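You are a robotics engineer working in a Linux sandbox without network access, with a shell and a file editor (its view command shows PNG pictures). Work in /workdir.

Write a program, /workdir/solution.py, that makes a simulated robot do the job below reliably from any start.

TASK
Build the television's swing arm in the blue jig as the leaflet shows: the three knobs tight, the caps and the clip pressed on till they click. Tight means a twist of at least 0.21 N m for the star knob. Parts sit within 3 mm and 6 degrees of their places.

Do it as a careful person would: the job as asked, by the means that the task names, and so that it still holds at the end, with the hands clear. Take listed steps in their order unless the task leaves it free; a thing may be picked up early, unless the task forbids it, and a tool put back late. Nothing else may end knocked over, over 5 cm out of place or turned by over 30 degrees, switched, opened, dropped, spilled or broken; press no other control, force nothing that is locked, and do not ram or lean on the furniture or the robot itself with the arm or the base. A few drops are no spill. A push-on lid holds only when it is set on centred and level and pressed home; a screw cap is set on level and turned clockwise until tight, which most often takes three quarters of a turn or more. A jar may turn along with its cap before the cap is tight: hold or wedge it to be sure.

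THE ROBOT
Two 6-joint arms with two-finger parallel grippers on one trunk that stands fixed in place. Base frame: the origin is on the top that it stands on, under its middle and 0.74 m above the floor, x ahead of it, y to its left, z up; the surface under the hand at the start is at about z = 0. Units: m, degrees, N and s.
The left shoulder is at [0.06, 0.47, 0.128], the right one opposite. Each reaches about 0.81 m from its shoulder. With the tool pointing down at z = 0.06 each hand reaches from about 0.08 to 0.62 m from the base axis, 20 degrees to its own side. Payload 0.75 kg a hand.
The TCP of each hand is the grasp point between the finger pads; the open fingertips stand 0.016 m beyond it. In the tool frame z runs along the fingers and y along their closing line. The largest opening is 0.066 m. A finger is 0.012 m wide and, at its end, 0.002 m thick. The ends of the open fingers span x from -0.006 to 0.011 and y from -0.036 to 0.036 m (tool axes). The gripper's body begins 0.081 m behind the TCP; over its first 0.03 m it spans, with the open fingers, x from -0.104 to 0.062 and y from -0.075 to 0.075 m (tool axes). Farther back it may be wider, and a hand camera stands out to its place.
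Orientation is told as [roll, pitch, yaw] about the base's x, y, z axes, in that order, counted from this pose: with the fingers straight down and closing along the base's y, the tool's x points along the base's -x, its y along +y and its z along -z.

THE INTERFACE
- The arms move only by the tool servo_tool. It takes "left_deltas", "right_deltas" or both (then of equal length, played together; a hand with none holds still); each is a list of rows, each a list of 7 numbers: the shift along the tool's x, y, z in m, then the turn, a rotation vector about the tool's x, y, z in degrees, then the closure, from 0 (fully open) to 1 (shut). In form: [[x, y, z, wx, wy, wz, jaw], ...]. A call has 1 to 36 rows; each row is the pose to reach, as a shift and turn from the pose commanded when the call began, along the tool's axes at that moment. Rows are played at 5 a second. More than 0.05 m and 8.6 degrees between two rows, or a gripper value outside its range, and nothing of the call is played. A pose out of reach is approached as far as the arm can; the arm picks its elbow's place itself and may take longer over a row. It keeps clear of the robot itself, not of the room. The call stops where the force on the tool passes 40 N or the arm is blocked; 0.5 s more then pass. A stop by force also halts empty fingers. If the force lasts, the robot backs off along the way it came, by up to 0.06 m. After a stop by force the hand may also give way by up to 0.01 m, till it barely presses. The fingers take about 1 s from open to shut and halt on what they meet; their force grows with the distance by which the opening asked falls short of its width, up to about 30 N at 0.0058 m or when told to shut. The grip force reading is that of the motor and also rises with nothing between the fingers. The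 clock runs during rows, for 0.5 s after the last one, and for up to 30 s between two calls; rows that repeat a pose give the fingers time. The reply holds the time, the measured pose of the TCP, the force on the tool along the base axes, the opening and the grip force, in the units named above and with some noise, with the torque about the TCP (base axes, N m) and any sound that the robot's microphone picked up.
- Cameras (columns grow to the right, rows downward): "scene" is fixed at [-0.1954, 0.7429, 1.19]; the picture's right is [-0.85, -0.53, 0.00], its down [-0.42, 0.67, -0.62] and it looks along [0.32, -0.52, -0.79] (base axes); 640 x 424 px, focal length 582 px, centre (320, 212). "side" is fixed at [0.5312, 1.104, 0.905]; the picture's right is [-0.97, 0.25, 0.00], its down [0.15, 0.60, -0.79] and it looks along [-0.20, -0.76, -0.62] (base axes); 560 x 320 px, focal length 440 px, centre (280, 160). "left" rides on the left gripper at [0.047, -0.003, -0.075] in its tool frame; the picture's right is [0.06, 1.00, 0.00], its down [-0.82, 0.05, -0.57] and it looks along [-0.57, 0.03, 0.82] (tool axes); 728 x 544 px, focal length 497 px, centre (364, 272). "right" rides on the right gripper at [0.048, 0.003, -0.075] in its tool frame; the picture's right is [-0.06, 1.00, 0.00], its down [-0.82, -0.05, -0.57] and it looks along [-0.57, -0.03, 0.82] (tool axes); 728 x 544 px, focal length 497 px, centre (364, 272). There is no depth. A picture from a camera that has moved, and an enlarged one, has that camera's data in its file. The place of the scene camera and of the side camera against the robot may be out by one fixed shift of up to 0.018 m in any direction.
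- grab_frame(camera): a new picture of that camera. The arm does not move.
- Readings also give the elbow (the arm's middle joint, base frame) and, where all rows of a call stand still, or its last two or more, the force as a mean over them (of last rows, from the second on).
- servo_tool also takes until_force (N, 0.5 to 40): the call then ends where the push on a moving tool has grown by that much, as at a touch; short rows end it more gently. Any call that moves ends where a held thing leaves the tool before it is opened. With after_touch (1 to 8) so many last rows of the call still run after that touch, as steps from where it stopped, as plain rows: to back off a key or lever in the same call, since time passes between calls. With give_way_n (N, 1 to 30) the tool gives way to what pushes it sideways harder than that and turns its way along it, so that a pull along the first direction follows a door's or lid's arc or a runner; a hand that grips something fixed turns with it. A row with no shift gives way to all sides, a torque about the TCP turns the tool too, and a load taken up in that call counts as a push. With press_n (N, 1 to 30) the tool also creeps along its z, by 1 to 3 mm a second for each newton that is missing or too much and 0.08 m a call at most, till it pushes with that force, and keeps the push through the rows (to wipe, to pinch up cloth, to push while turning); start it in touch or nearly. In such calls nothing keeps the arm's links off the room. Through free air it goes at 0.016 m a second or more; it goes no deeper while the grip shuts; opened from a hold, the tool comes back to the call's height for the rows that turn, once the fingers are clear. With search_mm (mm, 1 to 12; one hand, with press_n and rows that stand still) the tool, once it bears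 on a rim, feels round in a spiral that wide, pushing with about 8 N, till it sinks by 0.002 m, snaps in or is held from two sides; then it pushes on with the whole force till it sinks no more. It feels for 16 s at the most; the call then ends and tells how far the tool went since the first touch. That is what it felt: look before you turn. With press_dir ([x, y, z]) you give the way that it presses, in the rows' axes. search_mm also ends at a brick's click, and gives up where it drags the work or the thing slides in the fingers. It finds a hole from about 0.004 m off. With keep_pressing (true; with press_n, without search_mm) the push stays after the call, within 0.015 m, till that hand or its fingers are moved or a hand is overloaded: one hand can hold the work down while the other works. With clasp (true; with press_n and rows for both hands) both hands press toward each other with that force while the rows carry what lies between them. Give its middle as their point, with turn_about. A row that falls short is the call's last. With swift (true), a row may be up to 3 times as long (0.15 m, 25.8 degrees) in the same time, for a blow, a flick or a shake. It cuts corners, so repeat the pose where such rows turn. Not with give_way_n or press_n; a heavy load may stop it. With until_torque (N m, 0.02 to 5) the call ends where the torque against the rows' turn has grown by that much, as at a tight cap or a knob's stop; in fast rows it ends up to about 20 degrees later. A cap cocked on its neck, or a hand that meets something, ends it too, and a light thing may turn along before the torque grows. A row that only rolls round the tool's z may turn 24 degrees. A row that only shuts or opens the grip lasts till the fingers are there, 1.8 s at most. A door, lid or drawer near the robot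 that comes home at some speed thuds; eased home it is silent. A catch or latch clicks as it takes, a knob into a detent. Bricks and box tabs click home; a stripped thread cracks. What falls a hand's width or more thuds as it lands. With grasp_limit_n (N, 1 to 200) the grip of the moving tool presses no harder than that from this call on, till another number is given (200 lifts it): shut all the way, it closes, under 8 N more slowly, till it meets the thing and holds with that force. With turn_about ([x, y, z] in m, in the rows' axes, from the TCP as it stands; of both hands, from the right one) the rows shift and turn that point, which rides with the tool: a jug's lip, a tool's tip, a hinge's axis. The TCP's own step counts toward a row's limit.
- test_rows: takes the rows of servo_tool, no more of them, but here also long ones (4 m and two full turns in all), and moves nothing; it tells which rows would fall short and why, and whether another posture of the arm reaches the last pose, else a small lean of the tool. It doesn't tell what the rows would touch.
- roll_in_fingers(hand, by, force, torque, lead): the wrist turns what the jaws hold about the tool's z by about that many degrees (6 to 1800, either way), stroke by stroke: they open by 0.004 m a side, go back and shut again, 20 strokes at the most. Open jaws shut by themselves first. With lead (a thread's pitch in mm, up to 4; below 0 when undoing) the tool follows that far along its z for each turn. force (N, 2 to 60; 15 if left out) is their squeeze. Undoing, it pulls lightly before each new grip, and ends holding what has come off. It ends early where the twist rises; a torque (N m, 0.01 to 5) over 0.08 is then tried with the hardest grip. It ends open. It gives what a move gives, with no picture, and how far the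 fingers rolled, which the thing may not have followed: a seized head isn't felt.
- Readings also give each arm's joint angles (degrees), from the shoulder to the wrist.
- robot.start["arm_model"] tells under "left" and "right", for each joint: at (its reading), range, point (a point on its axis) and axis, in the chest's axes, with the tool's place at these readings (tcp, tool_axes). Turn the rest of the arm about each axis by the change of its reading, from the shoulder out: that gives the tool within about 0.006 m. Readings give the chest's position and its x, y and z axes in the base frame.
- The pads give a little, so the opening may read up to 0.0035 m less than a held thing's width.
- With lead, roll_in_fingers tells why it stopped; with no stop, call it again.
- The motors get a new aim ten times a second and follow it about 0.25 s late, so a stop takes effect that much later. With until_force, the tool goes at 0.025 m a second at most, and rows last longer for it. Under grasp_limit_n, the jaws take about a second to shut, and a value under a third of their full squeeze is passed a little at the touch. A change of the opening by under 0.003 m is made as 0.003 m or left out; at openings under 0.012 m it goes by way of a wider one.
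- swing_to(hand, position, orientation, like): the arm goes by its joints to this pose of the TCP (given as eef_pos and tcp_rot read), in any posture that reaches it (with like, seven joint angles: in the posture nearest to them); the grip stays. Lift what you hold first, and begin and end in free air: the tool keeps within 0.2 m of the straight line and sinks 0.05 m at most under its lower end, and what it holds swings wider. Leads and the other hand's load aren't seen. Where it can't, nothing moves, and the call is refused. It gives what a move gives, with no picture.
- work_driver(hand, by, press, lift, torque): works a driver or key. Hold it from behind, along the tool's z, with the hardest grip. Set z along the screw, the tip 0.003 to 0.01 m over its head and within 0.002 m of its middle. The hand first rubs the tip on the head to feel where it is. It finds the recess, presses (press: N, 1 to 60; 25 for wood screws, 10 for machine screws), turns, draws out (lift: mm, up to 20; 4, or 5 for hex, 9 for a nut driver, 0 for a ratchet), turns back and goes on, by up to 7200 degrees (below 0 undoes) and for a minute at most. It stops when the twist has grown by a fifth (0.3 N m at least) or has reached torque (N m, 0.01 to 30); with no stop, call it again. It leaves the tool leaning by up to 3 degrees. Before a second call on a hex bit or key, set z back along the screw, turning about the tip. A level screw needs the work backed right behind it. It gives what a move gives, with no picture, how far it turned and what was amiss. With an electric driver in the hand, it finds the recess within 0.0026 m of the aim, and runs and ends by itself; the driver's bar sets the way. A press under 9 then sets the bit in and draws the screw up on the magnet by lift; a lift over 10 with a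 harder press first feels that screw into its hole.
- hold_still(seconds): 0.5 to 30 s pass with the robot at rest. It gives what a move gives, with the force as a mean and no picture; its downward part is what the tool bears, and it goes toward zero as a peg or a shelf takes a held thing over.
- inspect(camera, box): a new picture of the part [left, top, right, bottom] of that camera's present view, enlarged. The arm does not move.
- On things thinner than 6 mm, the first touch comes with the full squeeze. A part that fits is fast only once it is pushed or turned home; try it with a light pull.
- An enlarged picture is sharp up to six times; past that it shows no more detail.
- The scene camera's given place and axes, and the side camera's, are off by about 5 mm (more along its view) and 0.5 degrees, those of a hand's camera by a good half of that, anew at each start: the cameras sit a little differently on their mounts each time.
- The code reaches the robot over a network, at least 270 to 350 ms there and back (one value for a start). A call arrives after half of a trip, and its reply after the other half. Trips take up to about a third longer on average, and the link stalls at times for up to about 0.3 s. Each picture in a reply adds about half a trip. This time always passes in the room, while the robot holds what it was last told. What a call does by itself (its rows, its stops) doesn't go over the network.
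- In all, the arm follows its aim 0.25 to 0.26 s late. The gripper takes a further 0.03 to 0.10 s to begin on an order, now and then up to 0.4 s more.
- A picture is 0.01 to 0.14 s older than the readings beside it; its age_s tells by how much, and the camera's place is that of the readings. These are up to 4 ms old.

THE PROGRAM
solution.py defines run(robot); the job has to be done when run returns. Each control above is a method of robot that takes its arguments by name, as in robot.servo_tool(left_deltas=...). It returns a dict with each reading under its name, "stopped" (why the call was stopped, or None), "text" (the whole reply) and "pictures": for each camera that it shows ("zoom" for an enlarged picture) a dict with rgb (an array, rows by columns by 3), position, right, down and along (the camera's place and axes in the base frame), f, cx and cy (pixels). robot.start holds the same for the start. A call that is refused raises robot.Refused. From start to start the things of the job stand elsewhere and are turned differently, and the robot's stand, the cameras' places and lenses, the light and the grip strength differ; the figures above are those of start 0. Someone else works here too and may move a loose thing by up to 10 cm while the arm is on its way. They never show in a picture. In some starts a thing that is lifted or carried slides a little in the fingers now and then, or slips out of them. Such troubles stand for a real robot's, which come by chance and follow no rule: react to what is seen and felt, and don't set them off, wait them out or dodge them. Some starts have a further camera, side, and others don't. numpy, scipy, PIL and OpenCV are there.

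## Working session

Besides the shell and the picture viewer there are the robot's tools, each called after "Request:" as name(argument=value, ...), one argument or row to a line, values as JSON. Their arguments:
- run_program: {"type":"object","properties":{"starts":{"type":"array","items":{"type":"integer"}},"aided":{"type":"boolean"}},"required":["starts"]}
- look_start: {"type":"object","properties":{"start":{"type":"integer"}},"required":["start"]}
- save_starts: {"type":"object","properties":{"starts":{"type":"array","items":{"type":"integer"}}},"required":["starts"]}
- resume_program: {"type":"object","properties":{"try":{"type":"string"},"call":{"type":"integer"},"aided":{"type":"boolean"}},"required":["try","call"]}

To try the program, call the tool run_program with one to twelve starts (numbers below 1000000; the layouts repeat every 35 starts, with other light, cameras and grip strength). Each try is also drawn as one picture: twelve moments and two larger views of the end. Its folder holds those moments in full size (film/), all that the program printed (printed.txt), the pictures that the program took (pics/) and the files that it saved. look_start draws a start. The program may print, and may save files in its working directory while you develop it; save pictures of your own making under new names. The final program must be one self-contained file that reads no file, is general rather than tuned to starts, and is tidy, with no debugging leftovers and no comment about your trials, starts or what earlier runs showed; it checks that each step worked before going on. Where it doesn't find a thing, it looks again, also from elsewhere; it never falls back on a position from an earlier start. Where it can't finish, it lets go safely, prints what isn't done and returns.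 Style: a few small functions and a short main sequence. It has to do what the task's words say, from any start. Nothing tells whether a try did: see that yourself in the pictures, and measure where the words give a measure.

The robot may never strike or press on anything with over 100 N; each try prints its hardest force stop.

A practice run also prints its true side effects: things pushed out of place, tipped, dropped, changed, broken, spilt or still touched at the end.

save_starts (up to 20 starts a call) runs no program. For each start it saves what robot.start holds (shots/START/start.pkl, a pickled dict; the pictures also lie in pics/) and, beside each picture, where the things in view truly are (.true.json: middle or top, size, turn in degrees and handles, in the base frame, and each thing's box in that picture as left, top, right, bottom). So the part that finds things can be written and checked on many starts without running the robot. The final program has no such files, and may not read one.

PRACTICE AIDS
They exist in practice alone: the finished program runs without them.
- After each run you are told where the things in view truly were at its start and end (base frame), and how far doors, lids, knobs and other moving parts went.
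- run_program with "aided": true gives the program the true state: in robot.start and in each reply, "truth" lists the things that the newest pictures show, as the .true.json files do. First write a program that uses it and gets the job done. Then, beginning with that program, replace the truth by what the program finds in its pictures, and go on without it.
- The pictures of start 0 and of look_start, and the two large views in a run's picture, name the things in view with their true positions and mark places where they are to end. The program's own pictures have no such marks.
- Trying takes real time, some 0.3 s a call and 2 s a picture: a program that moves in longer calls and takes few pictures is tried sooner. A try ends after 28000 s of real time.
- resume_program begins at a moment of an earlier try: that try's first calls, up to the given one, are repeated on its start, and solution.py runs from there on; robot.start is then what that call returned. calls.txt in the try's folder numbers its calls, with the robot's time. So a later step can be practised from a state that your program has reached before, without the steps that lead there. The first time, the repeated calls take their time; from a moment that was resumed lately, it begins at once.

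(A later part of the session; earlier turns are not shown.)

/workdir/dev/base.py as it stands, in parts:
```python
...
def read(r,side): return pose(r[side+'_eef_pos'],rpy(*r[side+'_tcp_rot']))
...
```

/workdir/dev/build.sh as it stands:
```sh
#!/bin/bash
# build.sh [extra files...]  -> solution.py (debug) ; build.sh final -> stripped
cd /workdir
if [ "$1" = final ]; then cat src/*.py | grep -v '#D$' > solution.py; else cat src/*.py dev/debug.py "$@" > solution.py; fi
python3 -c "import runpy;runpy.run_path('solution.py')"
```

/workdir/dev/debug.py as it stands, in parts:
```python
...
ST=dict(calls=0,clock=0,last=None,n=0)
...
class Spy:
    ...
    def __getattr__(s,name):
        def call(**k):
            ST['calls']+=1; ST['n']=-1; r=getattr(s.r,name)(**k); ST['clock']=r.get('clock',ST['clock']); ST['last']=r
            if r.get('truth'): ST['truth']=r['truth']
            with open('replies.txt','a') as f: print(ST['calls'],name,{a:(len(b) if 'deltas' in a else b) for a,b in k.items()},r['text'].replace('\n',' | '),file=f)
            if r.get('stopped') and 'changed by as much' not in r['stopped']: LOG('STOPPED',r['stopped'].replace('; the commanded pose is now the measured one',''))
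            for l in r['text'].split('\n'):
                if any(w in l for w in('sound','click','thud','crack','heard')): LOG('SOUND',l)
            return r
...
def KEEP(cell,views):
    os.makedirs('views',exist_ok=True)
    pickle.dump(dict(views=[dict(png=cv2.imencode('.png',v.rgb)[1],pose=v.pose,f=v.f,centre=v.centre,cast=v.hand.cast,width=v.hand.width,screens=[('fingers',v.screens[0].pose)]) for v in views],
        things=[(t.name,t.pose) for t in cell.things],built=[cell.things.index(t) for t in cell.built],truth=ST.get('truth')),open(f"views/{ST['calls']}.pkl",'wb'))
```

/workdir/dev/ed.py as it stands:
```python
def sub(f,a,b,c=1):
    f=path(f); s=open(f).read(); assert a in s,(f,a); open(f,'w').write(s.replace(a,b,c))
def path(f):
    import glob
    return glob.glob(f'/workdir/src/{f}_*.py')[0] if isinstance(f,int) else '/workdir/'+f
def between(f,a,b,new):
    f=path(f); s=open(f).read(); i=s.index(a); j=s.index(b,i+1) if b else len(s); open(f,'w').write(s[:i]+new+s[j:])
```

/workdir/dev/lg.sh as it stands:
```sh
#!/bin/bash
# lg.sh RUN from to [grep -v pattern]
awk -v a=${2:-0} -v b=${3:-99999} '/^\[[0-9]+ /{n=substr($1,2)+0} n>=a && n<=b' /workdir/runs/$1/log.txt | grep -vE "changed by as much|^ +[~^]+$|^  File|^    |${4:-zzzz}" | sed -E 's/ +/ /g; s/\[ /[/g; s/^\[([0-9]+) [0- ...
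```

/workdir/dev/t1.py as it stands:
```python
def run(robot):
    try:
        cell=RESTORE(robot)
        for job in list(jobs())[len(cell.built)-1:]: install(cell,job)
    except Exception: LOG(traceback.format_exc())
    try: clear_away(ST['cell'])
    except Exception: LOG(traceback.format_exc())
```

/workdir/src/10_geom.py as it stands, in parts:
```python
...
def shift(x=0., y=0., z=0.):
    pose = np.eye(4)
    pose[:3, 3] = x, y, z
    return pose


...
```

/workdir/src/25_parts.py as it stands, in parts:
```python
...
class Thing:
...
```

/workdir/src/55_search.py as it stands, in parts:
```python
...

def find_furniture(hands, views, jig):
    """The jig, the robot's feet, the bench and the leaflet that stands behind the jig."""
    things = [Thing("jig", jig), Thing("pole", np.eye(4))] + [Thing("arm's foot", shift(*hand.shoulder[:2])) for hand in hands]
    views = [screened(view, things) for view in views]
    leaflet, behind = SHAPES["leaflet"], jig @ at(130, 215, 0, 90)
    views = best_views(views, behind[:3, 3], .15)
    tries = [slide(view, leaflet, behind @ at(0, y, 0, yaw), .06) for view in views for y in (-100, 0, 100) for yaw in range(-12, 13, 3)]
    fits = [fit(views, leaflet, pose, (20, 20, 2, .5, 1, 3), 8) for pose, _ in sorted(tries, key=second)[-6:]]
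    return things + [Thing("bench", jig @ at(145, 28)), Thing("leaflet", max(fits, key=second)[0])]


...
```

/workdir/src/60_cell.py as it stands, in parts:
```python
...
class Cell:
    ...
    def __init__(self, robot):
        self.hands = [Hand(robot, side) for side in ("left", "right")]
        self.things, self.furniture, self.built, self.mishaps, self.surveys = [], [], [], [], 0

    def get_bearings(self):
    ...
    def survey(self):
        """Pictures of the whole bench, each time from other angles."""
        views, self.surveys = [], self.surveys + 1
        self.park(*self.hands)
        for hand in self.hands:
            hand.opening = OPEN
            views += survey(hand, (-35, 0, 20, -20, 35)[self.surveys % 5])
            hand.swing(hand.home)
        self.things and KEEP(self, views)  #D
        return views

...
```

Request:
run_program(
  starts=[0,1,8,11,14,21,24,25,28,30,32,33],
  aided=true,
)

```text
start 0: the program ran to its end; ended at 1 s after 2 calls; force stops 0; side effects: none; picture: runs/027_start0/film.png
truly, at the start (base frame, m): nylon washer middle [0.25, -0.27, 0.02], turned 62.0 degrees; flanged bush middle [0.343, -0.49, 0.012], turned 7.0 degrees; long arm middle [0.586, 0.289, 0.035], turned 99.0 degrees; steel washer middle [0.307, -0.3, 0.02], turned 62.0 degrees; nylon washer middle [0.22, -0.326, 0.02], turned 62.0 degrees; flanged bush middle [0.458, -0.178, 0.012], turned 41.0 degrees; short arm middle [0.215, 0.295, 0.035], turned 178.0 degrees; steel washer middle [0.276, -0.357, 0.02], turned 62.0 degrees; nylon washer middle [0.19, -0.383, 0.02], turned 62.0 degrees; flanged bush middle [0.438, -0.411, 0.012], turned -56.0 degrees; swivel head middle [0.203, 0.452, 0.02], turned 8.0 degrees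; steel washer middle [0.246, -0.413, 0.02], turned 62.0 degrees; television plate middle [0.348, 0.418, 0.013], turned -131.0 degrees; star knob middle [0.645, -0.355, 0.009], turned 171.0 degrees; star knob middle [0.459, -0.24, 0.009], turned -14.0 degrees; star knob middle [0.425, -0.493, 0.009], turned -52.0 degrees
truly, at the end (base frame, m): nylon washer middle [0.25, -0.27, 0.02], turned 62.0 degrees; flanged bush middle [0.343, -0.49, 0.012], turned 7.0 degrees; long arm middle [0.586, 0.289, 0.035], turned 99.0 degrees; steel washer middle [0.307, -0.3, 0.02], turned 62.0 degrees; nylon washer middle [0.22, -0.326, 0.02], turned 62.0 degrees; flanged bush middle [0.458, -0.178, 0.012], turned 41.0 degrees; short arm middle [0.215, 0.295, 0.035], turned 178.0 degrees; steel washer middle [0.276, -0.357, 0.02], turned 62.0 degrees; nylon washer middle [0.19, -0.383, 0.02], turned 62.0 degrees; flanged bush middle [0.438, -0.411, 0.012], turned -56.0 degrees; swivel head middle [0.203, 0.452, 0.02], turned 8.0 degrees; steel washer middle [0.246, -0.413, 0.02], turned 62.0 degrees; television plate middle [0.348, 0.418, 0.013], turned -131.0 degrees; star knob middle [0.645, -0.355, 0.009], turned 171.0 degrees; star knob middle [0.459, -0.24, 0.009], turned -14.0 degrees; star knob middle [0.425, -0.493, 0.009], turned -52.0 degrees

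start 1: the program ran to its end; ended at 1 s after 2 calls; force stops 0; side effects: none; picture: runs/027_start1/film.png
truly, at the start (base frame, m): nylon washer middle [0.18, -0.244, 0.02], turned 115.0 degrees; flanged bush middle [0.499, -0.111, 0.012], turned 97.0 degrees; long arm middle [0.37, 0.351, 0.035], turned -116.0 degrees; steel washer middle [0.238, -0.217, 0.02], turned 115.0 degrees; nylon washer middle [0.207, -0.302, 0.02], turned 115.0 degrees; flanged bush middle [0.592, -0.275, 0.012], turned -159.0 degrees; short arm middle [0.341, 0.544, 0.035], turned 0.0 degrees; steel washer middle [0.265, -0.275, 0.02], turned 115.0 degrees; nylon washer middle [0.234, -0.36, 0.02], turned 115.0 degrees; flanged bush middle [0.413, -0.254, 0.012], turned 30.0 degrees; swivel head middle [0.061, 0.32, 0.02], turned -83.0 degrees; steel washer middle [0.292, -0.334, 0.02], turned 115.0 degrees; television plate middle [0.599, 0.355, 0.013], turned -103.0 degrees; star knob middle [0.441, 0.013, 0.009], turned 144.0 degrees; star knob middle [0.411, -0.158, 0.009], turned -22.0 degrees; star knob middle [0.455, -0.417, 0.009], turned 84.0 degrees
truly, at the end (base frame, m): nylon washer middle [0.18, -0.244, 0.02], turned 115.0 degrees; flanged bush middle [0.499, -0.111, 0.012], turned 97.0 degrees; long arm middle [0.37, 0.351, 0.035], turned -116.0 degrees; steel washer middle [0.238, -0.217, 0.02], turned 115.0 degrees; nylon washer middle [0.207, -0.302, 0.02], turned 115.0 degrees; flanged bush middle [0.592, -0.275, 0.012], turned -159.0 degrees; short arm middle [0.341, 0.544, 0.035], turned 0.0 degrees; steel washer middle [0.265, -0.275, 0.02], turned 115.0 degrees; nylon washer middle [0.234, -0.36, 0.02], turned 115.0 degrees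; flanged bush middle [0.413, -0.254, 0.012], turned 30.0 degrees; swivel head middle [0.061, 0.32, 0.02], turned -83.0 degrees; steel washer middle [0.292, -0.334, 0.02], turned 115.0 degrees; television plate middle [0.599, 0.355, 0.013], turned -103.0 degrees; star knob middle [0.441, 0.013, 0.009], turned 144.0 degrees; star knob middle [0.411, -0.158, 0.009], turned -22.0 degrees; star knob middle [0.455, -0.417, 0.009], turned 84.0 degrees

start 8: the program ran to its end; ended at 1 s after 2 calls; force stops 0; side effects: none; picture: runs/027_start8/film.png
truly, at the start (base frame, m): nylon washer middle [0.268, -0.211, 0.02], turned 95.0 degrees; flanged bush middle [0.092, -0.349, 0.012], turned -174.0 degrees; long arm middle [0.31, 0.459, 0.035], turned -178.0 degrees; steel washer middle [0.332, -0.205, 0.02], turned 95.0 degrees; nylon washer middle [0.274, -0.275, 0.02], turned 95.0 degrees; flanged bush middle [0.372, -0.429, 0.012], turned -110.0 degrees; short arm middle [0.199, 0.343, 0.035], turned -4.0 degrees; steel washer middle [0.338, -0.269, 0.02], turned 95.0 degrees; nylon washer middle [0.28, -0.338, 0.02], turned 95.0 degrees; flanged bush middle [0.442, -0.136, 0.012], turned 96.0 degrees; swivel head middle [0.334, 0.556, 0.02], turned 85.0 degrees; steel washer middle [0.344, -0.332, 0.02], turned 95.0 degrees; television plate middle [0.586, 0.481, 0.015], turned -178.0 degrees; star knob middle [0.642, -0.297, 0.009], turned 23.0 degrees; star knob middle [0.468, -0.224, 0.009], turned -116.0 degrees; star knob middle [0.514, -0.111, 0.009], turned 147.0 degrees
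truly, at the end (base frame, m): nylon washer middle [0.268, -0.211, 0.02], turned 95.0 degrees; flanged bush middle [0.092, -0.349, 0.012], turned -174.0 degrees; long arm middle [0.31, 0.459, 0.035], turned -178.0 degrees; steel washer middle [0.332, -0.205, 0.02], turned 95.0 degrees; nylon washer middle [0.274, -0.275, 0.02], turned 95.0 degrees; flanged bush middle [0.372, -0.429, 0.012], turned -110.0 degrees; short arm middle [0.199, 0.343, 0.035], turned -4.0 degrees; steel washer middle [0.338, -0.269, 0.02], turned 95.0 degrees; nylon washer middle [0.28, -0.338, 0.02], turned 95.0 degrees; flanged bush middle [0.442, -0.136, 0.012], turned 96.0 degrees; swivel head middle [0.334, 0.556, 0.02], turned 85.0 degrees; steel washer middle [0.344, -0.332, 0.02], turned 95.0 degrees; television plate middle [0.586, 0.481, 0.015], turned -178.0 degrees; star knob middle [0.642, -0.297, 0.009], turned 23.0 degrees; star knob middle [0.468, -0.224, 0.009], turned -116.0 degrees; star knob middle [0.514, -0.111, 0.009], turned 147.0 degrees

start 11: the program ran to its end; ended at 1 s after 2 calls; force stops 0; side effects: none; picture: runs/027_start11/film.png
truly, at the start (base frame, m): nylon washer middle [0.306, -0.252, 0.02], turned 105.0 degrees; flanged bush middle [0.439, -0.083, 0.012], turned 126.0 degrees; long arm middle [0.445, 0.289, 0.035], turned 94.0 degrees; steel washer middle [0.368, -0.236, 0.02], turned 105.0 degrees; nylon washer middle [0.322, -0.314, 0.02], turned 105.0 degrees; flanged bush middle [0.509, -0.292, 0.012], turned -121.0 degrees; short arm middle [0.132, 0.21, 0.035], turned -88.0 degrees; steel washer middle [0.384, -0.298, 0.02], turned 105.0 degrees; nylon washer middle [0.339, -0.376, 0.02], turned 105.0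 degrees; flanged bush middle [0.587, -0.361, 0.012], turned 139.0 degrees; swivel head middle [0.258, 0.401, 0.02], turned -178.0 degrees; steel washer middle [0.401, -0.36, 0.02], turned 105.0 degrees; television plate middle [0.284, 0.468, 0.013], turned 164.0 degrees; star knob middle [0.591, -0.137, 0.009], turned -173.0 degrees; star knob middle [0.517, -0.073, 0.009], turned 171.0 degrees; star knob middle [0.18, -0.307, 0.009], turned 107.0 degrees
truly, at the end (base frame, m): nylon washer middle [0.306, -0.252, 0.02], turned 105.0 degrees; flanged bush middle [0.439, -0.083, 0.012], turned 126.0 degrees; long arm middle [0.445, 0.289, 0.035], turned 94.0 degrees; steel washer middle [0.368, -0.236, 0.02], turned 105.0 degrees; nylon washer middle [0.322, -0.314, 0.02], turned 105.0 degrees; flanged bush middle [0.509, -0.292, 0.012], turned -121.0 degrees; short arm middle [0.132, 0.21, 0.035], turned -88.0 degrees; steel washer middle [0.384, -0.298, 0.02], turned 105.0 degrees; nylon washer middle [0.339, -0.376, 0.02], turned 105.0 degrees; flanged bush middle [0.587, -0.361, 0.012], turned 139.0 degrees; swivel head middle [0.258, 0.401, 0.02], turned -178.0 degrees; steel washer middle [0.401, -0.36, 0.02], turned 105.0 degrees; television plate middle [0.284, 0.468, 0.013], turned 164.0 degrees; star knob middle [0.591, -0.137, 0.009], turned -173.0 degrees; star knob middle [0.517, -0.073, 0.009], turned 171.0 degrees; star knob middle [0.18, -0.307, 0.009], turned 107.0 degrees

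start 14: the program ran to its end; ended at 1 s after 2 calls; force stops 0; side effects: none; picture: runs/027_start14/film.png
truly, at the start (base frame, m): nylon washer middle [0.167, -0.109, 0.02], turned 94.0 degrees; flanged bush middle [0.104, -0.286, 0.012], turned 140.0 degrees; long arm middle [0.324, 0.518, 0.035], turned -178.0 degrees; steel washer middle [0.231, -0.104, 0.02], turned 94.0 degrees; nylon washer middle [0.172, -0.172, 0.02], turned 94.0 degrees; flanged bush middle [0.465, -0.014, 0.012], turned -59.0 degrees; short arm middle [0.488, 0.319, 0.035], turned 113.0 degrees; steel washer middle [0.236, -0.168, 0.02], turned 94.0 degrees; nylon washer middle [0.176, -0.236, 0.02], turned 94.0 degrees; flanged bush middle [0.417, -0.16, 0.012], turned 99.0 degrees; swivel head middle [0.197, 0.677, 0.02], turned -24.0 degrees; steel washer middle [0.24, -0.232, 0.02], turned 94.0 degrees; television plate middle [0.409, 0.752, 0.011], turned 70.0 degrees; star knob middle [0.2, 0.011, 0.009], turned -73.0 degrees; star knob middle [0.357, -0.271, 0.009], turned -60.0 degrees; star knob middle [0.422, 0.159, 0.009], turned 98.0 degrees
truly, at the end (base frame, m): nylon washer middle [0.167, -0.109, 0.02], turned 94.0 degrees; flanged bush middle [0.104, -0.286, 0.012], turned 140.0 degrees; long arm middle [0.324, 0.518, 0.035], turned -178.0 degrees; steel washer middle [0.231, -0.104, 0.02], turned 94.0 degrees; nylon washer middle [0.172, -0.172, 0.02], turned 94.0 degrees; flanged bush middle [0.465, -0.014, 0.012], turned -59.0 degrees; short arm middle [0.488, 0.319, 0.035], turned 113.0 degrees; steel washer middle [0.236, -0.168, 0.02], turned 94.0 degrees; nylon washer middle [0.176, -0.236, 0.02], turned 94.0 degrees;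 flanged bush middle [0.417, -0.16, 0.012], turned 99.0 degrees; swivel head middle [0.197, 0.677, 0.02], turned -24.0 degrees; steel washer middle [0.24, -0.232, 0.02], turned 94.0 degrees; television plate middle [0.409, 0.752, 0.011], turned 70.0 degrees; star knob middle [0.2, 0.011, 0.009], turned -73.0 degrees; star knob middle [0.357, -0.271, 0.009], turned -60.0 degrees; star knob middle [0.422, 0.159, 0.009], turned 98.0 degrees

start 21: the program ran to its end; ended at 1 s after 2 calls; force stops 0; side effects: none; picture: runs/027_start21/film.png
truly, at the start (base frame, m): nylon washer middle [0.303, -0.27, 0.02], turned 91.0 degrees; flanged bush middle [0.395, -0.472, 0.012], turned 141.0 degrees; long arm middle [0.334, 0.223, 0.035], turned 11.0 degrees; steel washer middle [0.367, -0.268, 0.02], turned 91.0 degrees; nylon washer middle [0.304, -0.334, 0.02], turned 91.0 degrees; flanged bush middle [0.09, -0.065, 0.012], turned 144.0 degrees; short arm middle [0.307, 0.347, 0.035], turned 16.0 degrees; steel washer middle [0.368, -0.332, 0.02], turned 91.0 degrees; nylon washer middle [0.306, -0.398, 0.02], turned 91.0 degrees; flanged bush middle [0.188, -0.518, 0.012], turned -37.0 degrees; swivel head middle [0.209, 0.467, 0.02], turned -106.0 degrees; steel washer middle [0.37, -0.396, 0.02], turned 91.0 degrees; television plate middle [0.651, 0.266, 0.013], turned 161.0 degrees; star knob middle [0.678, -0.303, 0.009], turned 77.0 degrees; star knob middle [0.345, -0.572, 0.009], turned 156.0 degrees; star knob middle [0.633, -0.436, 0.009], turned 84.0 degrees
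truly, at the end (base frame, m): nylon washer middle [0.303, -0.27, 0.02], turned 91.0 degrees; flanged bush middle [0.395, -0.472, 0.012], turned 141.0 degrees; long arm middle [0.334, 0.223, 0.035], turned 11.0 degrees; steel washer middle [0.367, -0.268, 0.02], turned 91.0 degrees; nylon washer middle [0.304, -0.334, 0.02], turned 91.0 degrees; flanged bush middle [0.09, -0.065, 0.012], turned 144.0 degrees; short arm middle [0.307, 0.347, 0.035], turned 16.0 degrees; steel washer middle [0.368, -0.332, 0.02], turned 91.0 degrees; nylon washer middle [0.306, -0.398, 0.02], turned 91.0 degrees; flanged bush middle [0.188, -0.518, 0.012], turned -37.0 degrees; swivel head middle [0.209, 0.467, 0.02], turned -106.0 degrees; steel washer middle [0.37, -0.396, 0.02], turned 91.0 degrees; television plate middle [0.651, 0.266, 0.013], turned 161.0 degrees; star knob middle [0.678, -0.303, 0.009], turned 77.0 degrees; star knob middle [0.345, -0.572, 0.009], turned 156.0 degrees; star knob middle [0.633, -0.436, 0.009], turned 84.0 degrees

start 24: the program ran to its end; ended at 1 s after 2 calls; force stops 0; side effects: none; picture: runs/027_start24/film.png
truly, at the start (base frame, m): nylon washer middle [0.269, -0.135, 0.02], turned 85.0 degrees; flanged bush middle [0.089, 0.011, 0.012], turned 2.0 degrees; long arm middle [0.179, 0.611, 0.035], turned 68.0 degrees; steel washer middle [0.332, -0.14, 0.02], turned 85.0 degrees; nylon washer middle [0.264, -0.198, 0.02], turned 85.0 degrees; flanged bush middle [0.362, -0.371, 0.012], turned -47.0 degrees; short arm middle [0.1, 0.222, 0.035], turned 16.0 degrees; steel washer middle [0.327, -0.203, 0.02], turned 85.0 degrees; nylon washer middle [0.258, -0.262, 0.02], turned 85.0 degrees; flanged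 bush middle [0.168, 0.071, 0.012], turned -2.0 degrees; swivel head middle [0.443, 0.659, 0.02], turned 13.0 degrees; steel washer middle [0.322, -0.267, 0.02], turned 85.0 degrees; television plate middle [0.639, 0.55, 0.017], turned 160.0 degrees; star knob middle [0.393, -0.046, 0.009], turned -146.0 degrees; star knob middle [0.199, -0.051, 0.009], turned -78.0 degrees; star knob middle [0.271, -0.064, 0.009], turned -15.0 degrees
truly, at the end (base frame, m): nylon washer middle [0.269, -0.135, 0.02], turned 85.0 degrees; flanged bush middle [0.089, 0.011, 0.012], turned 2.0 degrees; long arm middle [0.179, 0.611, 0.035], turned 68.0 degrees; steel washer middle [0.332, -0.14, 0.02], turned 85.0 degrees; nylon washer middle [0.264, -0.198, 0.02], turned 85.0 degrees; flanged bush middle [0.362, -0.371, 0.012], turned -47.0 degrees; short arm middle [0.1, 0.222, 0.035], turned 16.0 degrees; steel washer middle [0.327, -0.203, 0.02], turned 85.0 degrees; nylon washer middle [0.258, -0.262, 0.02], turned 85.0 degrees; flanged bush middle [0.168, 0.071, 0.012], turned -2.0 degrees; swivel head middle [0.443, 0.659, 0.02], turned 13.0 degrees; steel washer middle [0.322, -0.267, 0.02], turned 85.0 degrees; television plate middle [0.639, 0.55, 0.017], turned 160.0 degrees; star knob middle [0.393, -0.046, 0.009], turned -146.0 degrees; star knob middle [0.199, -0.051, 0.009], turned -78.0 degrees; star knob middle [0.271, -0.064, 0.009], turned -15.0 degrees

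start 25: the program ran to its end; ended at 1 s after 2 calls; force stops 0; side effects: none; picture: runs/027_start25/film.png
truly, at the start (base frame, m): nylon washer middle [0.361, -0.097, 0.02], turned 79.0 degrees; flanged bush middle [0.198, 0.107, 0.012], turned 71.0 degrees; long arm middle [0.387, 0.579, 0.035], turned -91.0 degrees; steel washer middle [0.424, -0.11, 0.02], turned 79.0 degrees; nylon washer middle [0.348, -0.16, 0.02], turned 79.0 degrees; flanged bush middle [0.265, -0.186, 0.012], turned -155.0 degrees; short arm middle [0.167, 0.31, 0.035], turned -139.0 degrees; steel washer middle [0.411, -0.172, 0.02], turned 79.0 degrees; nylon washer middle [0.336, -0.223, 0.02], turned 79.0 degrees; flanged bush middle [0.516, -0.22, 0.012], turned -122.0 degrees; swivel head middle [0.152, 0.596, 0.02], turned 175.0 degrees; steel washer middle [0.399, -0.235, 0.02], turned 79.0 degrees; television plate middle [0.575, 0.513, 0.013], turned 163.0 degrees; star knob middle [0.191, 0.007, 0.009], turned -22.0 degrees; star knob middle [0.115, -0.091, 0.009], turned -42.0 degrees; star knob middle [0.596, -0.088, 0.009], turned -19.0 degrees
truly, at the end (base frame, m): nylon washer middle [0.361, -0.097, 0.02], turned 79.0 degrees; flanged bush middle [0.198, 0.107, 0.012], turned 71.0 degrees; long arm middle [0.387, 0.579, 0.035], turned -91.0 degrees; steel washer middle [0.424, -0.11, 0.02], turned 79.0 degrees; nylon washer middle [0.348, -0.16, 0.02], turned 79.0 degrees; flanged bush middle [0.265, -0.186, 0.012], turned -155.0 degrees; short arm middle [0.167, 0.31, 0.035], turned -139.0 degrees; steel washer middle [0.411, -0.172, 0.02], turned 79.0 degrees; nylon washer middle [0.336, -0.223, 0.02], turned 79.0 degrees;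 flanged bush middle [0.516, -0.22, 0.012], turned -122.0 degrees; swivel head middle [0.152, 0.596, 0.02], turned 175.0 degrees; steel washer middle [0.399, -0.235, 0.02], turned 79.0 degrees; television plate middle [0.575, 0.513, 0.013], turned 163.0 degrees; star knob middle [0.191, 0.007, 0.009], turned -22.0 degrees; star knob middle [0.115, -0.091, 0.009], turned -42.0 degrees; star knob middle [0.596, -0.088, 0.009], turned -19.0 degrees

start 28: the program ran to its end; ended at 1 s after 2 calls; force stops 0; side effects: none; picture: runs/027_start28/film.png
truly, at the start (base frame, m): nylon washer middle [0.331, -0.222, 0.02], turned 92.0 degrees; flanged bush middle [0.172, 0.052, 0.012], turned 84.0 degrees; long arm middle [0.09, 0.196, 0.035], turned -146.0 degrees; steel washer middle [0.395, -0.22, 0.02], turned 92.0 degrees; nylon washer middle [0.333, -0.286, 0.02], turned 92.0 degrees; flanged bush middle [0.463, -0.189, 0.012], turned -55.0 degrees; short arm middle [0.26, 0.489, 0.035], turned 92.0 degrees; steel washer middle [0.397, -0.284, 0.02], turned 92.0 degrees; nylon washer middle [0.336, -0.35, 0.02], turned 92.0 degrees; flanged bush middle [0.49, -0.341, 0.012], turned -94.0 degrees; swivel head middle [0.347, 0.529, 0.02], turned 144.0 degrees; steel washer middle [0.4, -0.348, 0.02], turned 92.0 degrees; television plate middle [0.565, 0.294, 0.017], turned 148.0 degrees; star knob middle [0.45, -0.051, 0.009], turned -129.0 degrees; star knob middle [0.26, -0.219, 0.009], turned -56.0 degrees; star knob middle [0.279, -0.443, 0.009], turned 82.0 degrees
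truly, at the end (base frame, m): nylon washer middle [0.331, -0.222, 0.02], turned 92.0 degrees; flanged bush middle [0.172, 0.052, 0.012], turned 84.0 degrees; long arm middle [0.09, 0.196, 0.035], turned -146.0 degrees; steel washer middle [0.395, -0.22, 0.02], turned 92.0 degrees; nylon washer middle [0.333, -0.286, 0.02], turned 92.0 degrees; flanged bush middle [0.463, -0.189, 0.012], turned -55.0 degrees; short arm middle [0.26, 0.489, 0.035], turned 92.0 degrees; steel washer middle [0.397, -0.284, 0.02], turned 92.0 degrees; nylon washer middle [0.336, -0.35, 0.02], turned 92.0 degrees; flanged bush middle [0.49, -0.341, 0.012], turned -94.0 degrees; swivel head middle [0.347, 0.529, 0.02], turned 144.0 degrees; steel washer middle [0.4, -0.348, 0.02], turned 92.0 degrees; television plate middle [0.565, 0.294, 0.017], turned 148.0 degrees; star knob middle [0.45, -0.051, 0.009], turned -129.0 degrees; star knob middle [0.26, -0.219, 0.009], turned -56.0 degrees; star knob middle [0.279, -0.443, 0.009], turned 82.0 degrees

start 30: the program ran to its end; ended at 1 s after 2 calls; force stops 0; side effects: none; picture: runs/027_start30/film.png
truly, at the start (base frame, m): nylon washer middle [0.232, -0.205, 0.02], turned 83.0 degrees; flanged bush middle [0.157, -0.304, 0.012], turned -9.0 degrees; long arm middle [0.25, 0.368, 0.035], turned -3.0 degrees; steel washer middle [0.296, -0.213, 0.02], turned 83.0 degrees; nylon washer middle [0.225, -0.269, 0.02], turned 83.0 degrees; flanged bush middle [0.454, -0.284, 0.012], turned -6.0 degrees; short arm middle [0.15, 0.082, 0.035], turned 8.0 degrees; steel washer middle [0.288, -0.276, 0.02], turned 83.0 degrees; nylon washer middle [0.217, -0.332, 0.02], turned 83.0 degrees; flanged bush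 middle [0.47, -0.167, 0.012], turned 64.0 degrees; swivel head middle [0.326, 0.461, 0.02], turned -150.0 degrees; steel washer middle [0.281, -0.34, 0.02], turned 83.0 degrees; television plate middle [0.599, 0.459, 0.013], turned 158.0 degrees; star knob middle [0.095, -0.021, 0.009], turned -157.0 degrees; star knob middle [0.162, -0.025, 0.009], turned -119.0 degrees; star knob middle [0.467, -0.084, 0.009], turned 129.0 degrees
truly, at the end (base frame, m): nylon washer middle [0.232, -0.205, 0.02], turned 83.0 degrees; flanged bush middle [0.157, -0.304, 0.012], turned -9.0 degrees; long arm middle [0.25, 0.368, 0.035], turned -3.0 degrees; steel washer middle [0.296, -0.213, 0.02], turned 83.0 degrees; nylon washer middle [0.225, -0.269, 0.02], turned 83.0 degrees; flanged bush middle [0.454, -0.284, 0.012], turned -6.0 degrees; short arm middle [0.15, 0.082, 0.035], turned 8.0 degrees; steel washer middle [0.288, -0.276, 0.02], turned 83.0 degrees; nylon washer middle [0.217, -0.332, 0.02], turned 83.0 degrees; flanged bush middle [0.47, -0.167, 0.012], turned 64.0 degrees; swivel head middle [0.326, 0.461, 0.02], turned -150.0 degrees; steel washer middle [0.281, -0.34, 0.02], turned 83.0 degrees; television plate middle [0.599, 0.459, 0.013], turned 158.0 degrees; star knob middle [0.095, -0.021, 0.009], turned -157.0 degrees; star knob middle [0.162, -0.025, 0.009], turned -119.0 degrees; star knob middle [0.467, -0.084, 0.009], turned 129.0 degrees

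start 32: the program ran to its end; ended at 1 s after 2 calls; force stops 0; side effects: none; picture: runs/027_start32/film.png
truly, at the start (base frame, m): nylon washer middle [0.351, -0.113, 0.02], turned 88.0 degrees; flanged bush middle [0.257, -0.119, 0.012], turned 144.0 degrees; long arm middle [0.251, 0.648, 0.035], turned 141.0 degrees; steel washer middle [0.415, -0.116, 0.02], turned 88.0 degrees; nylon washer middle [0.348, -0.177, 0.02], turned 88.0 degrees; flanged bush middle [0.516, 0.039, 0.012], turned 85.0 degrees; short arm middle [0.306, 0.49, 0.035], turned -170.0 degrees; steel washer middle [0.412, -0.18, 0.02], turned 88.0 degrees; nylon washer middle [0.346, -0.241, 0.02], turned 88.0 degrees; flanged bush middle [0.442, 0.02, 0.012], turned 156.0 degrees; swivel head middle [0.139, 0.256, 0.02], turned -72.0 degrees; steel washer middle [0.41, -0.244, 0.02], turned 88.0 degrees; television plate middle [0.299, 0.419, 0.015], turned 95.0 degrees; star knob middle [0.069, 0.082, 0.009], turned -139.0 degrees; star knob middle [0.601, -0.194, 0.009], turned 59.0 degrees; star knob middle [0.143, -0.263, 0.009], turned 34.0 degrees
truly, at the end (base frame, m): nylon washer middle [0.351, -0.113, 0.02], turned 88.0 degrees; flanged bush middle [0.257, -0.119, 0.012], turned 144.0 degrees; long arm middle [0.251, 0.648, 0.035], turned 141.0 degrees; steel washer middle [0.415, -0.116, 0.02], turned 88.0 degrees; nylon washer middle [0.348, -0.177, 0.02], turned 88.0 degrees; flanged bush middle [0.516, 0.039, 0.012], turned 85.0 degrees; short arm middle [0.306, 0.49, 0.035], turned -170.0 degrees; steel washer middle [0.412, -0.18, 0.02], turned 88.0 degrees; nylon washer middle [0.346, -0.241, 0.02], turned 88.0 degrees; flanged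 bush middle [0.442, 0.02, 0.012], turned 156.0 degrees; swivel head middle [0.139, 0.256, 0.02], turned -72.0 degrees; steel washer middle [0.41, -0.244, 0.02], turned 88.0 degrees; television plate middle [0.299, 0.419, 0.015], turned 95.0 degrees; star knob middle [0.069, 0.082, 0.009], turned -139.0 degrees; star knob middle [0.601, -0.194, 0.009], turned 59.0 degrees; star knob middle [0.143, -0.263, 0.009], turned 34.0 degrees

start 33: the program ran to its end; ended at 1 s after 2 calls; force stops 0; side effects: none; picture: runs/027_start33/film.png
truly, at the start (base frame, m): nylon washer middle [0.249, -0.145, 0.02], turned 98.0 degrees; flanged bush middle [0.172, 0.06, 0.012], turned 161.0 degrees; long arm middle [0.34, 0.642, 0.035], turned -79.0 degrees; steel washer middle [0.312, -0.136, 0.02], turned 98.0 degrees; nylon washer middle [0.258, -0.209, 0.02], turned 98.0 degrees; flanged bush middle [0.194, -0.017, 0.012], turned -23.0 degrees; short arm middle [0.275, 0.456, 0.035], turned -158.0 degrees; steel washer middle [0.321, -0.2, 0.02], turned 98.0 degrees; nylon washer middle [0.267, -0.272, 0.02], turned 98.0 degrees; flanged bush middle [0.403, -0.042, 0.012], turned -12.0 degrees; swivel head middle [0.457, 0.381, 0.02], turned 80.0 degrees; steel washer middle [0.33, -0.263, 0.02], turned 98.0 degrees; television plate middle [0.16, 0.615, 0.013], turned -30.0 degrees; star knob middle [0.428, -0.231, 0.009], turned 38.0 degrees; star knob middle [0.445, -0.103, 0.009], turned -140.0 degrees; star knob middle [0.627, -0.203, 0.009], turned -55.0 degrees
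truly, at the end (base frame, m): nylon washer middle [0.249, -0.145, 0.02], turned 98.0 degrees; flanged bush middle [0.172, 0.06, 0.012], turned 161.0 degrees; long arm middle [0.34, 0.642, 0.035], turned -79.0 degrees; steel washer middle [0.312, -0.136, 0.02], turned 98.0 degrees; nylon washer middle [0.258, -0.209, 0.02], turned 98.0 degrees; flanged bush middle [0.194, -0.017, 0.012], turned -23.0 degrees; short arm middle [0.275, 0.456, 0.035], turned -158.0 degrees; steel washer middle [0.321, -0.2, 0.02], turned 98.0 degrees; nylon washer middle [0.267, -0.272, 0.02], turned 98.0 degrees; flanged bush middle [0.403, -0.042, 0.012], turned -12.0 degrees; swivel head middle [0.457, 0.381, 0.02], turned 80.0 degrees; steel washer middle [0.33, -0.263, 0.02], turned 98.0 degrees; television plate middle [0.16, 0.615, 0.013], turned -30.0 degrees; star knob middle [0.428, -0.231, 0.009], turned 38.0 degrees; star knob middle [0.445, -0.103, 0.009], turned -140.0 degrees; star knob middle [0.627, -0.203, 0.009], turned -55.0 degrees
```

```bash
cd /workdir; dev/lg.sh 027_start0 | head; grep -E "File|Error" runs/027_start0/log.txt | head -12
```

```text
2 Traceback (most recent call last):
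ValueError: XA must be a 2-dimensional array.

2 Traceback (most recent call last):
ValueError: XA must be a 2-dimensional array.

  File "solution.py", line 1754, in run
  File "solution.py", line 1739, in RESTORE
  File "solution.py", line 1053, in get_bearings
  File "solution.py", line 1068, in survey
  File "solution.py", line 1158, in park
  File "solution.py", line 1146, in travel
  File "solution.py", line 1138, in route
  File "solution.py", line 1138, in <genexpr>
  File "solution.py", line 1132, in clearance
  File "solution.py", line 1123, in room
    raise ValueError('XA must be a 2-dimensional array.')
```

```bash
cd /workdir/dev && cat > /tmp/ed6.py <<'EOF'
from ed import *
sub(60,'''        self.things, self.furniture, self.built, self.mishaps, self.surveys = [], [], [], [], 0
''','''        self.things = self.furniture = robot_parts(self.hands)
        self.built, self.mishaps, self.surveys = [], [], 0
''')
sub(60,'self.things and KEEP','self.built and KEEP')
sub(55,'''def find_furniture(''','''def robot_parts(hands):
    return [Thing("pole", np.eye(4))] + [Thing("arm's foot", shift(*hand.shoulder[:2])) for hand in hands]


def find_furniture(''')
sub(55,'''[Thing("jig", jig), Thing("pole", np.eye(4))] + [Thing("arm's foot", shift(*hand.shoulder[:2])) for hand in hands]''','''[Thing("jig", jig), *robot_parts(hands)]''')
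sub('dev/debug.py',"            ST['calls']+=1;","            if os.path.exists('/workdir/dev/ABORT'): raise SystemError('aborted')\n            ST['calls']+=1;")
open('/workdir/dev/t3.py','w').write(open('/workdir/dev/t1.py').read().replace('-1:]','-1:3]'))
EOF
PYTHONPATH=. python3 /tmp/ed6.py; cd ..; dev/build.sh dev/t3.py
```

```text
(no output)
```

Request:
run_program(
  starts=[3],
  aided=true,
)

```text
start 3: the program ran to its end; ended at 183 s after 82 calls; force stops 0; side effects: none; picture: runs/028_start3/film.png
truly, at the start (base frame, m): nylon washer middle [0.255, -0.441, 0.02], turned 74.0 degrees; flanged bush middle [0.427, -0.522, 0.012], turned 40.0 degrees; long arm middle [0.144, 0.049, 0.035], turned -144.0 degrees; steel washer middle [0.317, -0.458, 0.02], turned 74.0 degrees; nylon washer middle [0.237, -0.502, 0.02], turned 74.0 degrees; flanged bush middle [0.465, -0.45, 0.012], turned 78.0 degrees; short arm middle [0.106, 0.242, 0.035], turned 77.0 degrees; steel washer middle [0.299, -0.52, 0.02], turned 74.0 degrees; nylon washer middle [0.22, -0.564, 0.02], turned 74.0 degrees; flanged bush middle [0.535, -0.541, 0.012], turned -115.0 degrees; swivel head middle [0.255, 0.27, 0.02], turned 75.0 degrees; steel washer middle [0.282, -0.581, 0.02], turned 74.0 degrees; television plate middle [0.553, 0.167, 0.017], turned 105.0 degrees; star knob middle [0.214, -0.243, 0.009], turned 88.0 degrees; star knob middle [0.436, -0.207, 0.009], turned 148.0 degrees; star knob middle [0.478, -0.374, 0.009], turned 167.0 degrees
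truly, at the end (base frame, m): nylon washer middle [0.17, -0.002, 0.002], turned 113.0 degrees; flanged bush middle [0.427, -0.522, 0.012], turned 40.0 degrees; long arm middle [0.144, 0.049, 0.035], turned -144.0 degrees; steel washer middle [0.315, -0.458, 0.02], turned 75.0 degrees; nylon washer middle [0.236, -0.503, 0.02], turned 75.0 degrees; flanged bush middle [0.465, -0.45, 0.012], turned 78.0 degrees; short arm middle [0.106, 0.242, 0.035], turned 77.0 degrees; steel washer middle [0.298, -0.52, 0.02], turned 75.0 degrees; nylon washer middle [0.22, -0.565, 0.02], turned 75.0 degrees; flanged bush middle [0.535, -0.541, 0.012], turned -115.0 degrees; swivel head middle [0.255, 0.27, 0.02], turned 75.0 degrees; steel washer middle [0.281, -0.582, 0.02], turned 75.0 degrees; television plate middle [0.553, 0.167, 0.017], turned 105.0 degrees; star knob middle [0.214, -0.243, 0.009], turned 88.0 degrees; star knob middle [0.436, -0.207, 0.009], turned 148.0 degrees; star knob middle [0.478, -0.374, 0.009], turned 167.0 degrees
```

```bash
cd /workdir; dev/lg.sh 028_start3 55 2>&1 | tail -40; grep -E "File|Error" runs/028_start3/log.txt; wc -l src/*
```

```text
56 a_take 0.9108 [-0.3 -0.6 1. 0.1 -0.2 0. ]
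58 stage [0.1 0.4 4.8 -0.2 -0.1 -0.1]
60 width 0.0304 [0.1 0.1 -0.5 -0. -0.4 0. ]
61 tool 20.2346 0.3793 0.0036
61 vantage [(20, 18, 1.75)]
64 a_held 0.8675 [0.5 0. 0.4 0. 0.5 -0. ]
64 TRUE nylon washer [0.32, 0.025, 0.099] 130.0 tilt 0 [0.097, 0.101] 
64 tool 20.4976 0.7715 0.004
64 b_work 0.633 [-0.3 -1.2 0.2 -0.2 -0.1 -0.1]
67 stage [0.3 -0.8 5.9 0.2 -0.2 0.1]
71 wiggled [-0.3 -0.9 -2.6 -0.2 0.1 -0.1]
72 pressed [337.517 8.668 50.66 ] [2.9 1.7 4.4] [1.52, 1.71, 4.59]
73 eased [337.418 8.172 51.455] [-7.5 -13.6 -4.3]
73 Traceback (most recent call last):
TypeError: can't multiply sequence by non-int of type 'numpy.bool'

73 let go nylon washer -0.0005
75 a_held 0.5574 [-0.4 0. 0.3 -0.4 -0.2 0. ]
75 TRUE nylon washer [0.169, 0.0, 0.051] 113.0 tilt 1 [0.049, 0.054] 
77 stage [-0. -0.8 6. 0. -0.1 0.2]
78 laid [0. -0.8 -0.4 0. -0.2 0. ]
  File "solution.py", line 1761, in run
  File "solution.py", line 1670, in install
  File "solution.py", line 1655, in advance
  File "solution.py", line 1625, in build_in
  File "solution.py", line 1563, in mount
  File "solution.py", line 1523, in set_on
  File "solution.py", line 1512, in feel_down
TypeError: can't multiply sequence by non-int of type 'numpy.bool'
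  108 src/10_geom.py
  134 src/20_shape.py
  154 src/25_parts.py
  165 src/30_vision.py
  219 src/40_hand.py
   86 src/50_calibrate.py
  165 src/55_search.py
  246 src/60_cell.py
  134 src/70_handle.py
  289 src/80_build.py
 1700 total
```

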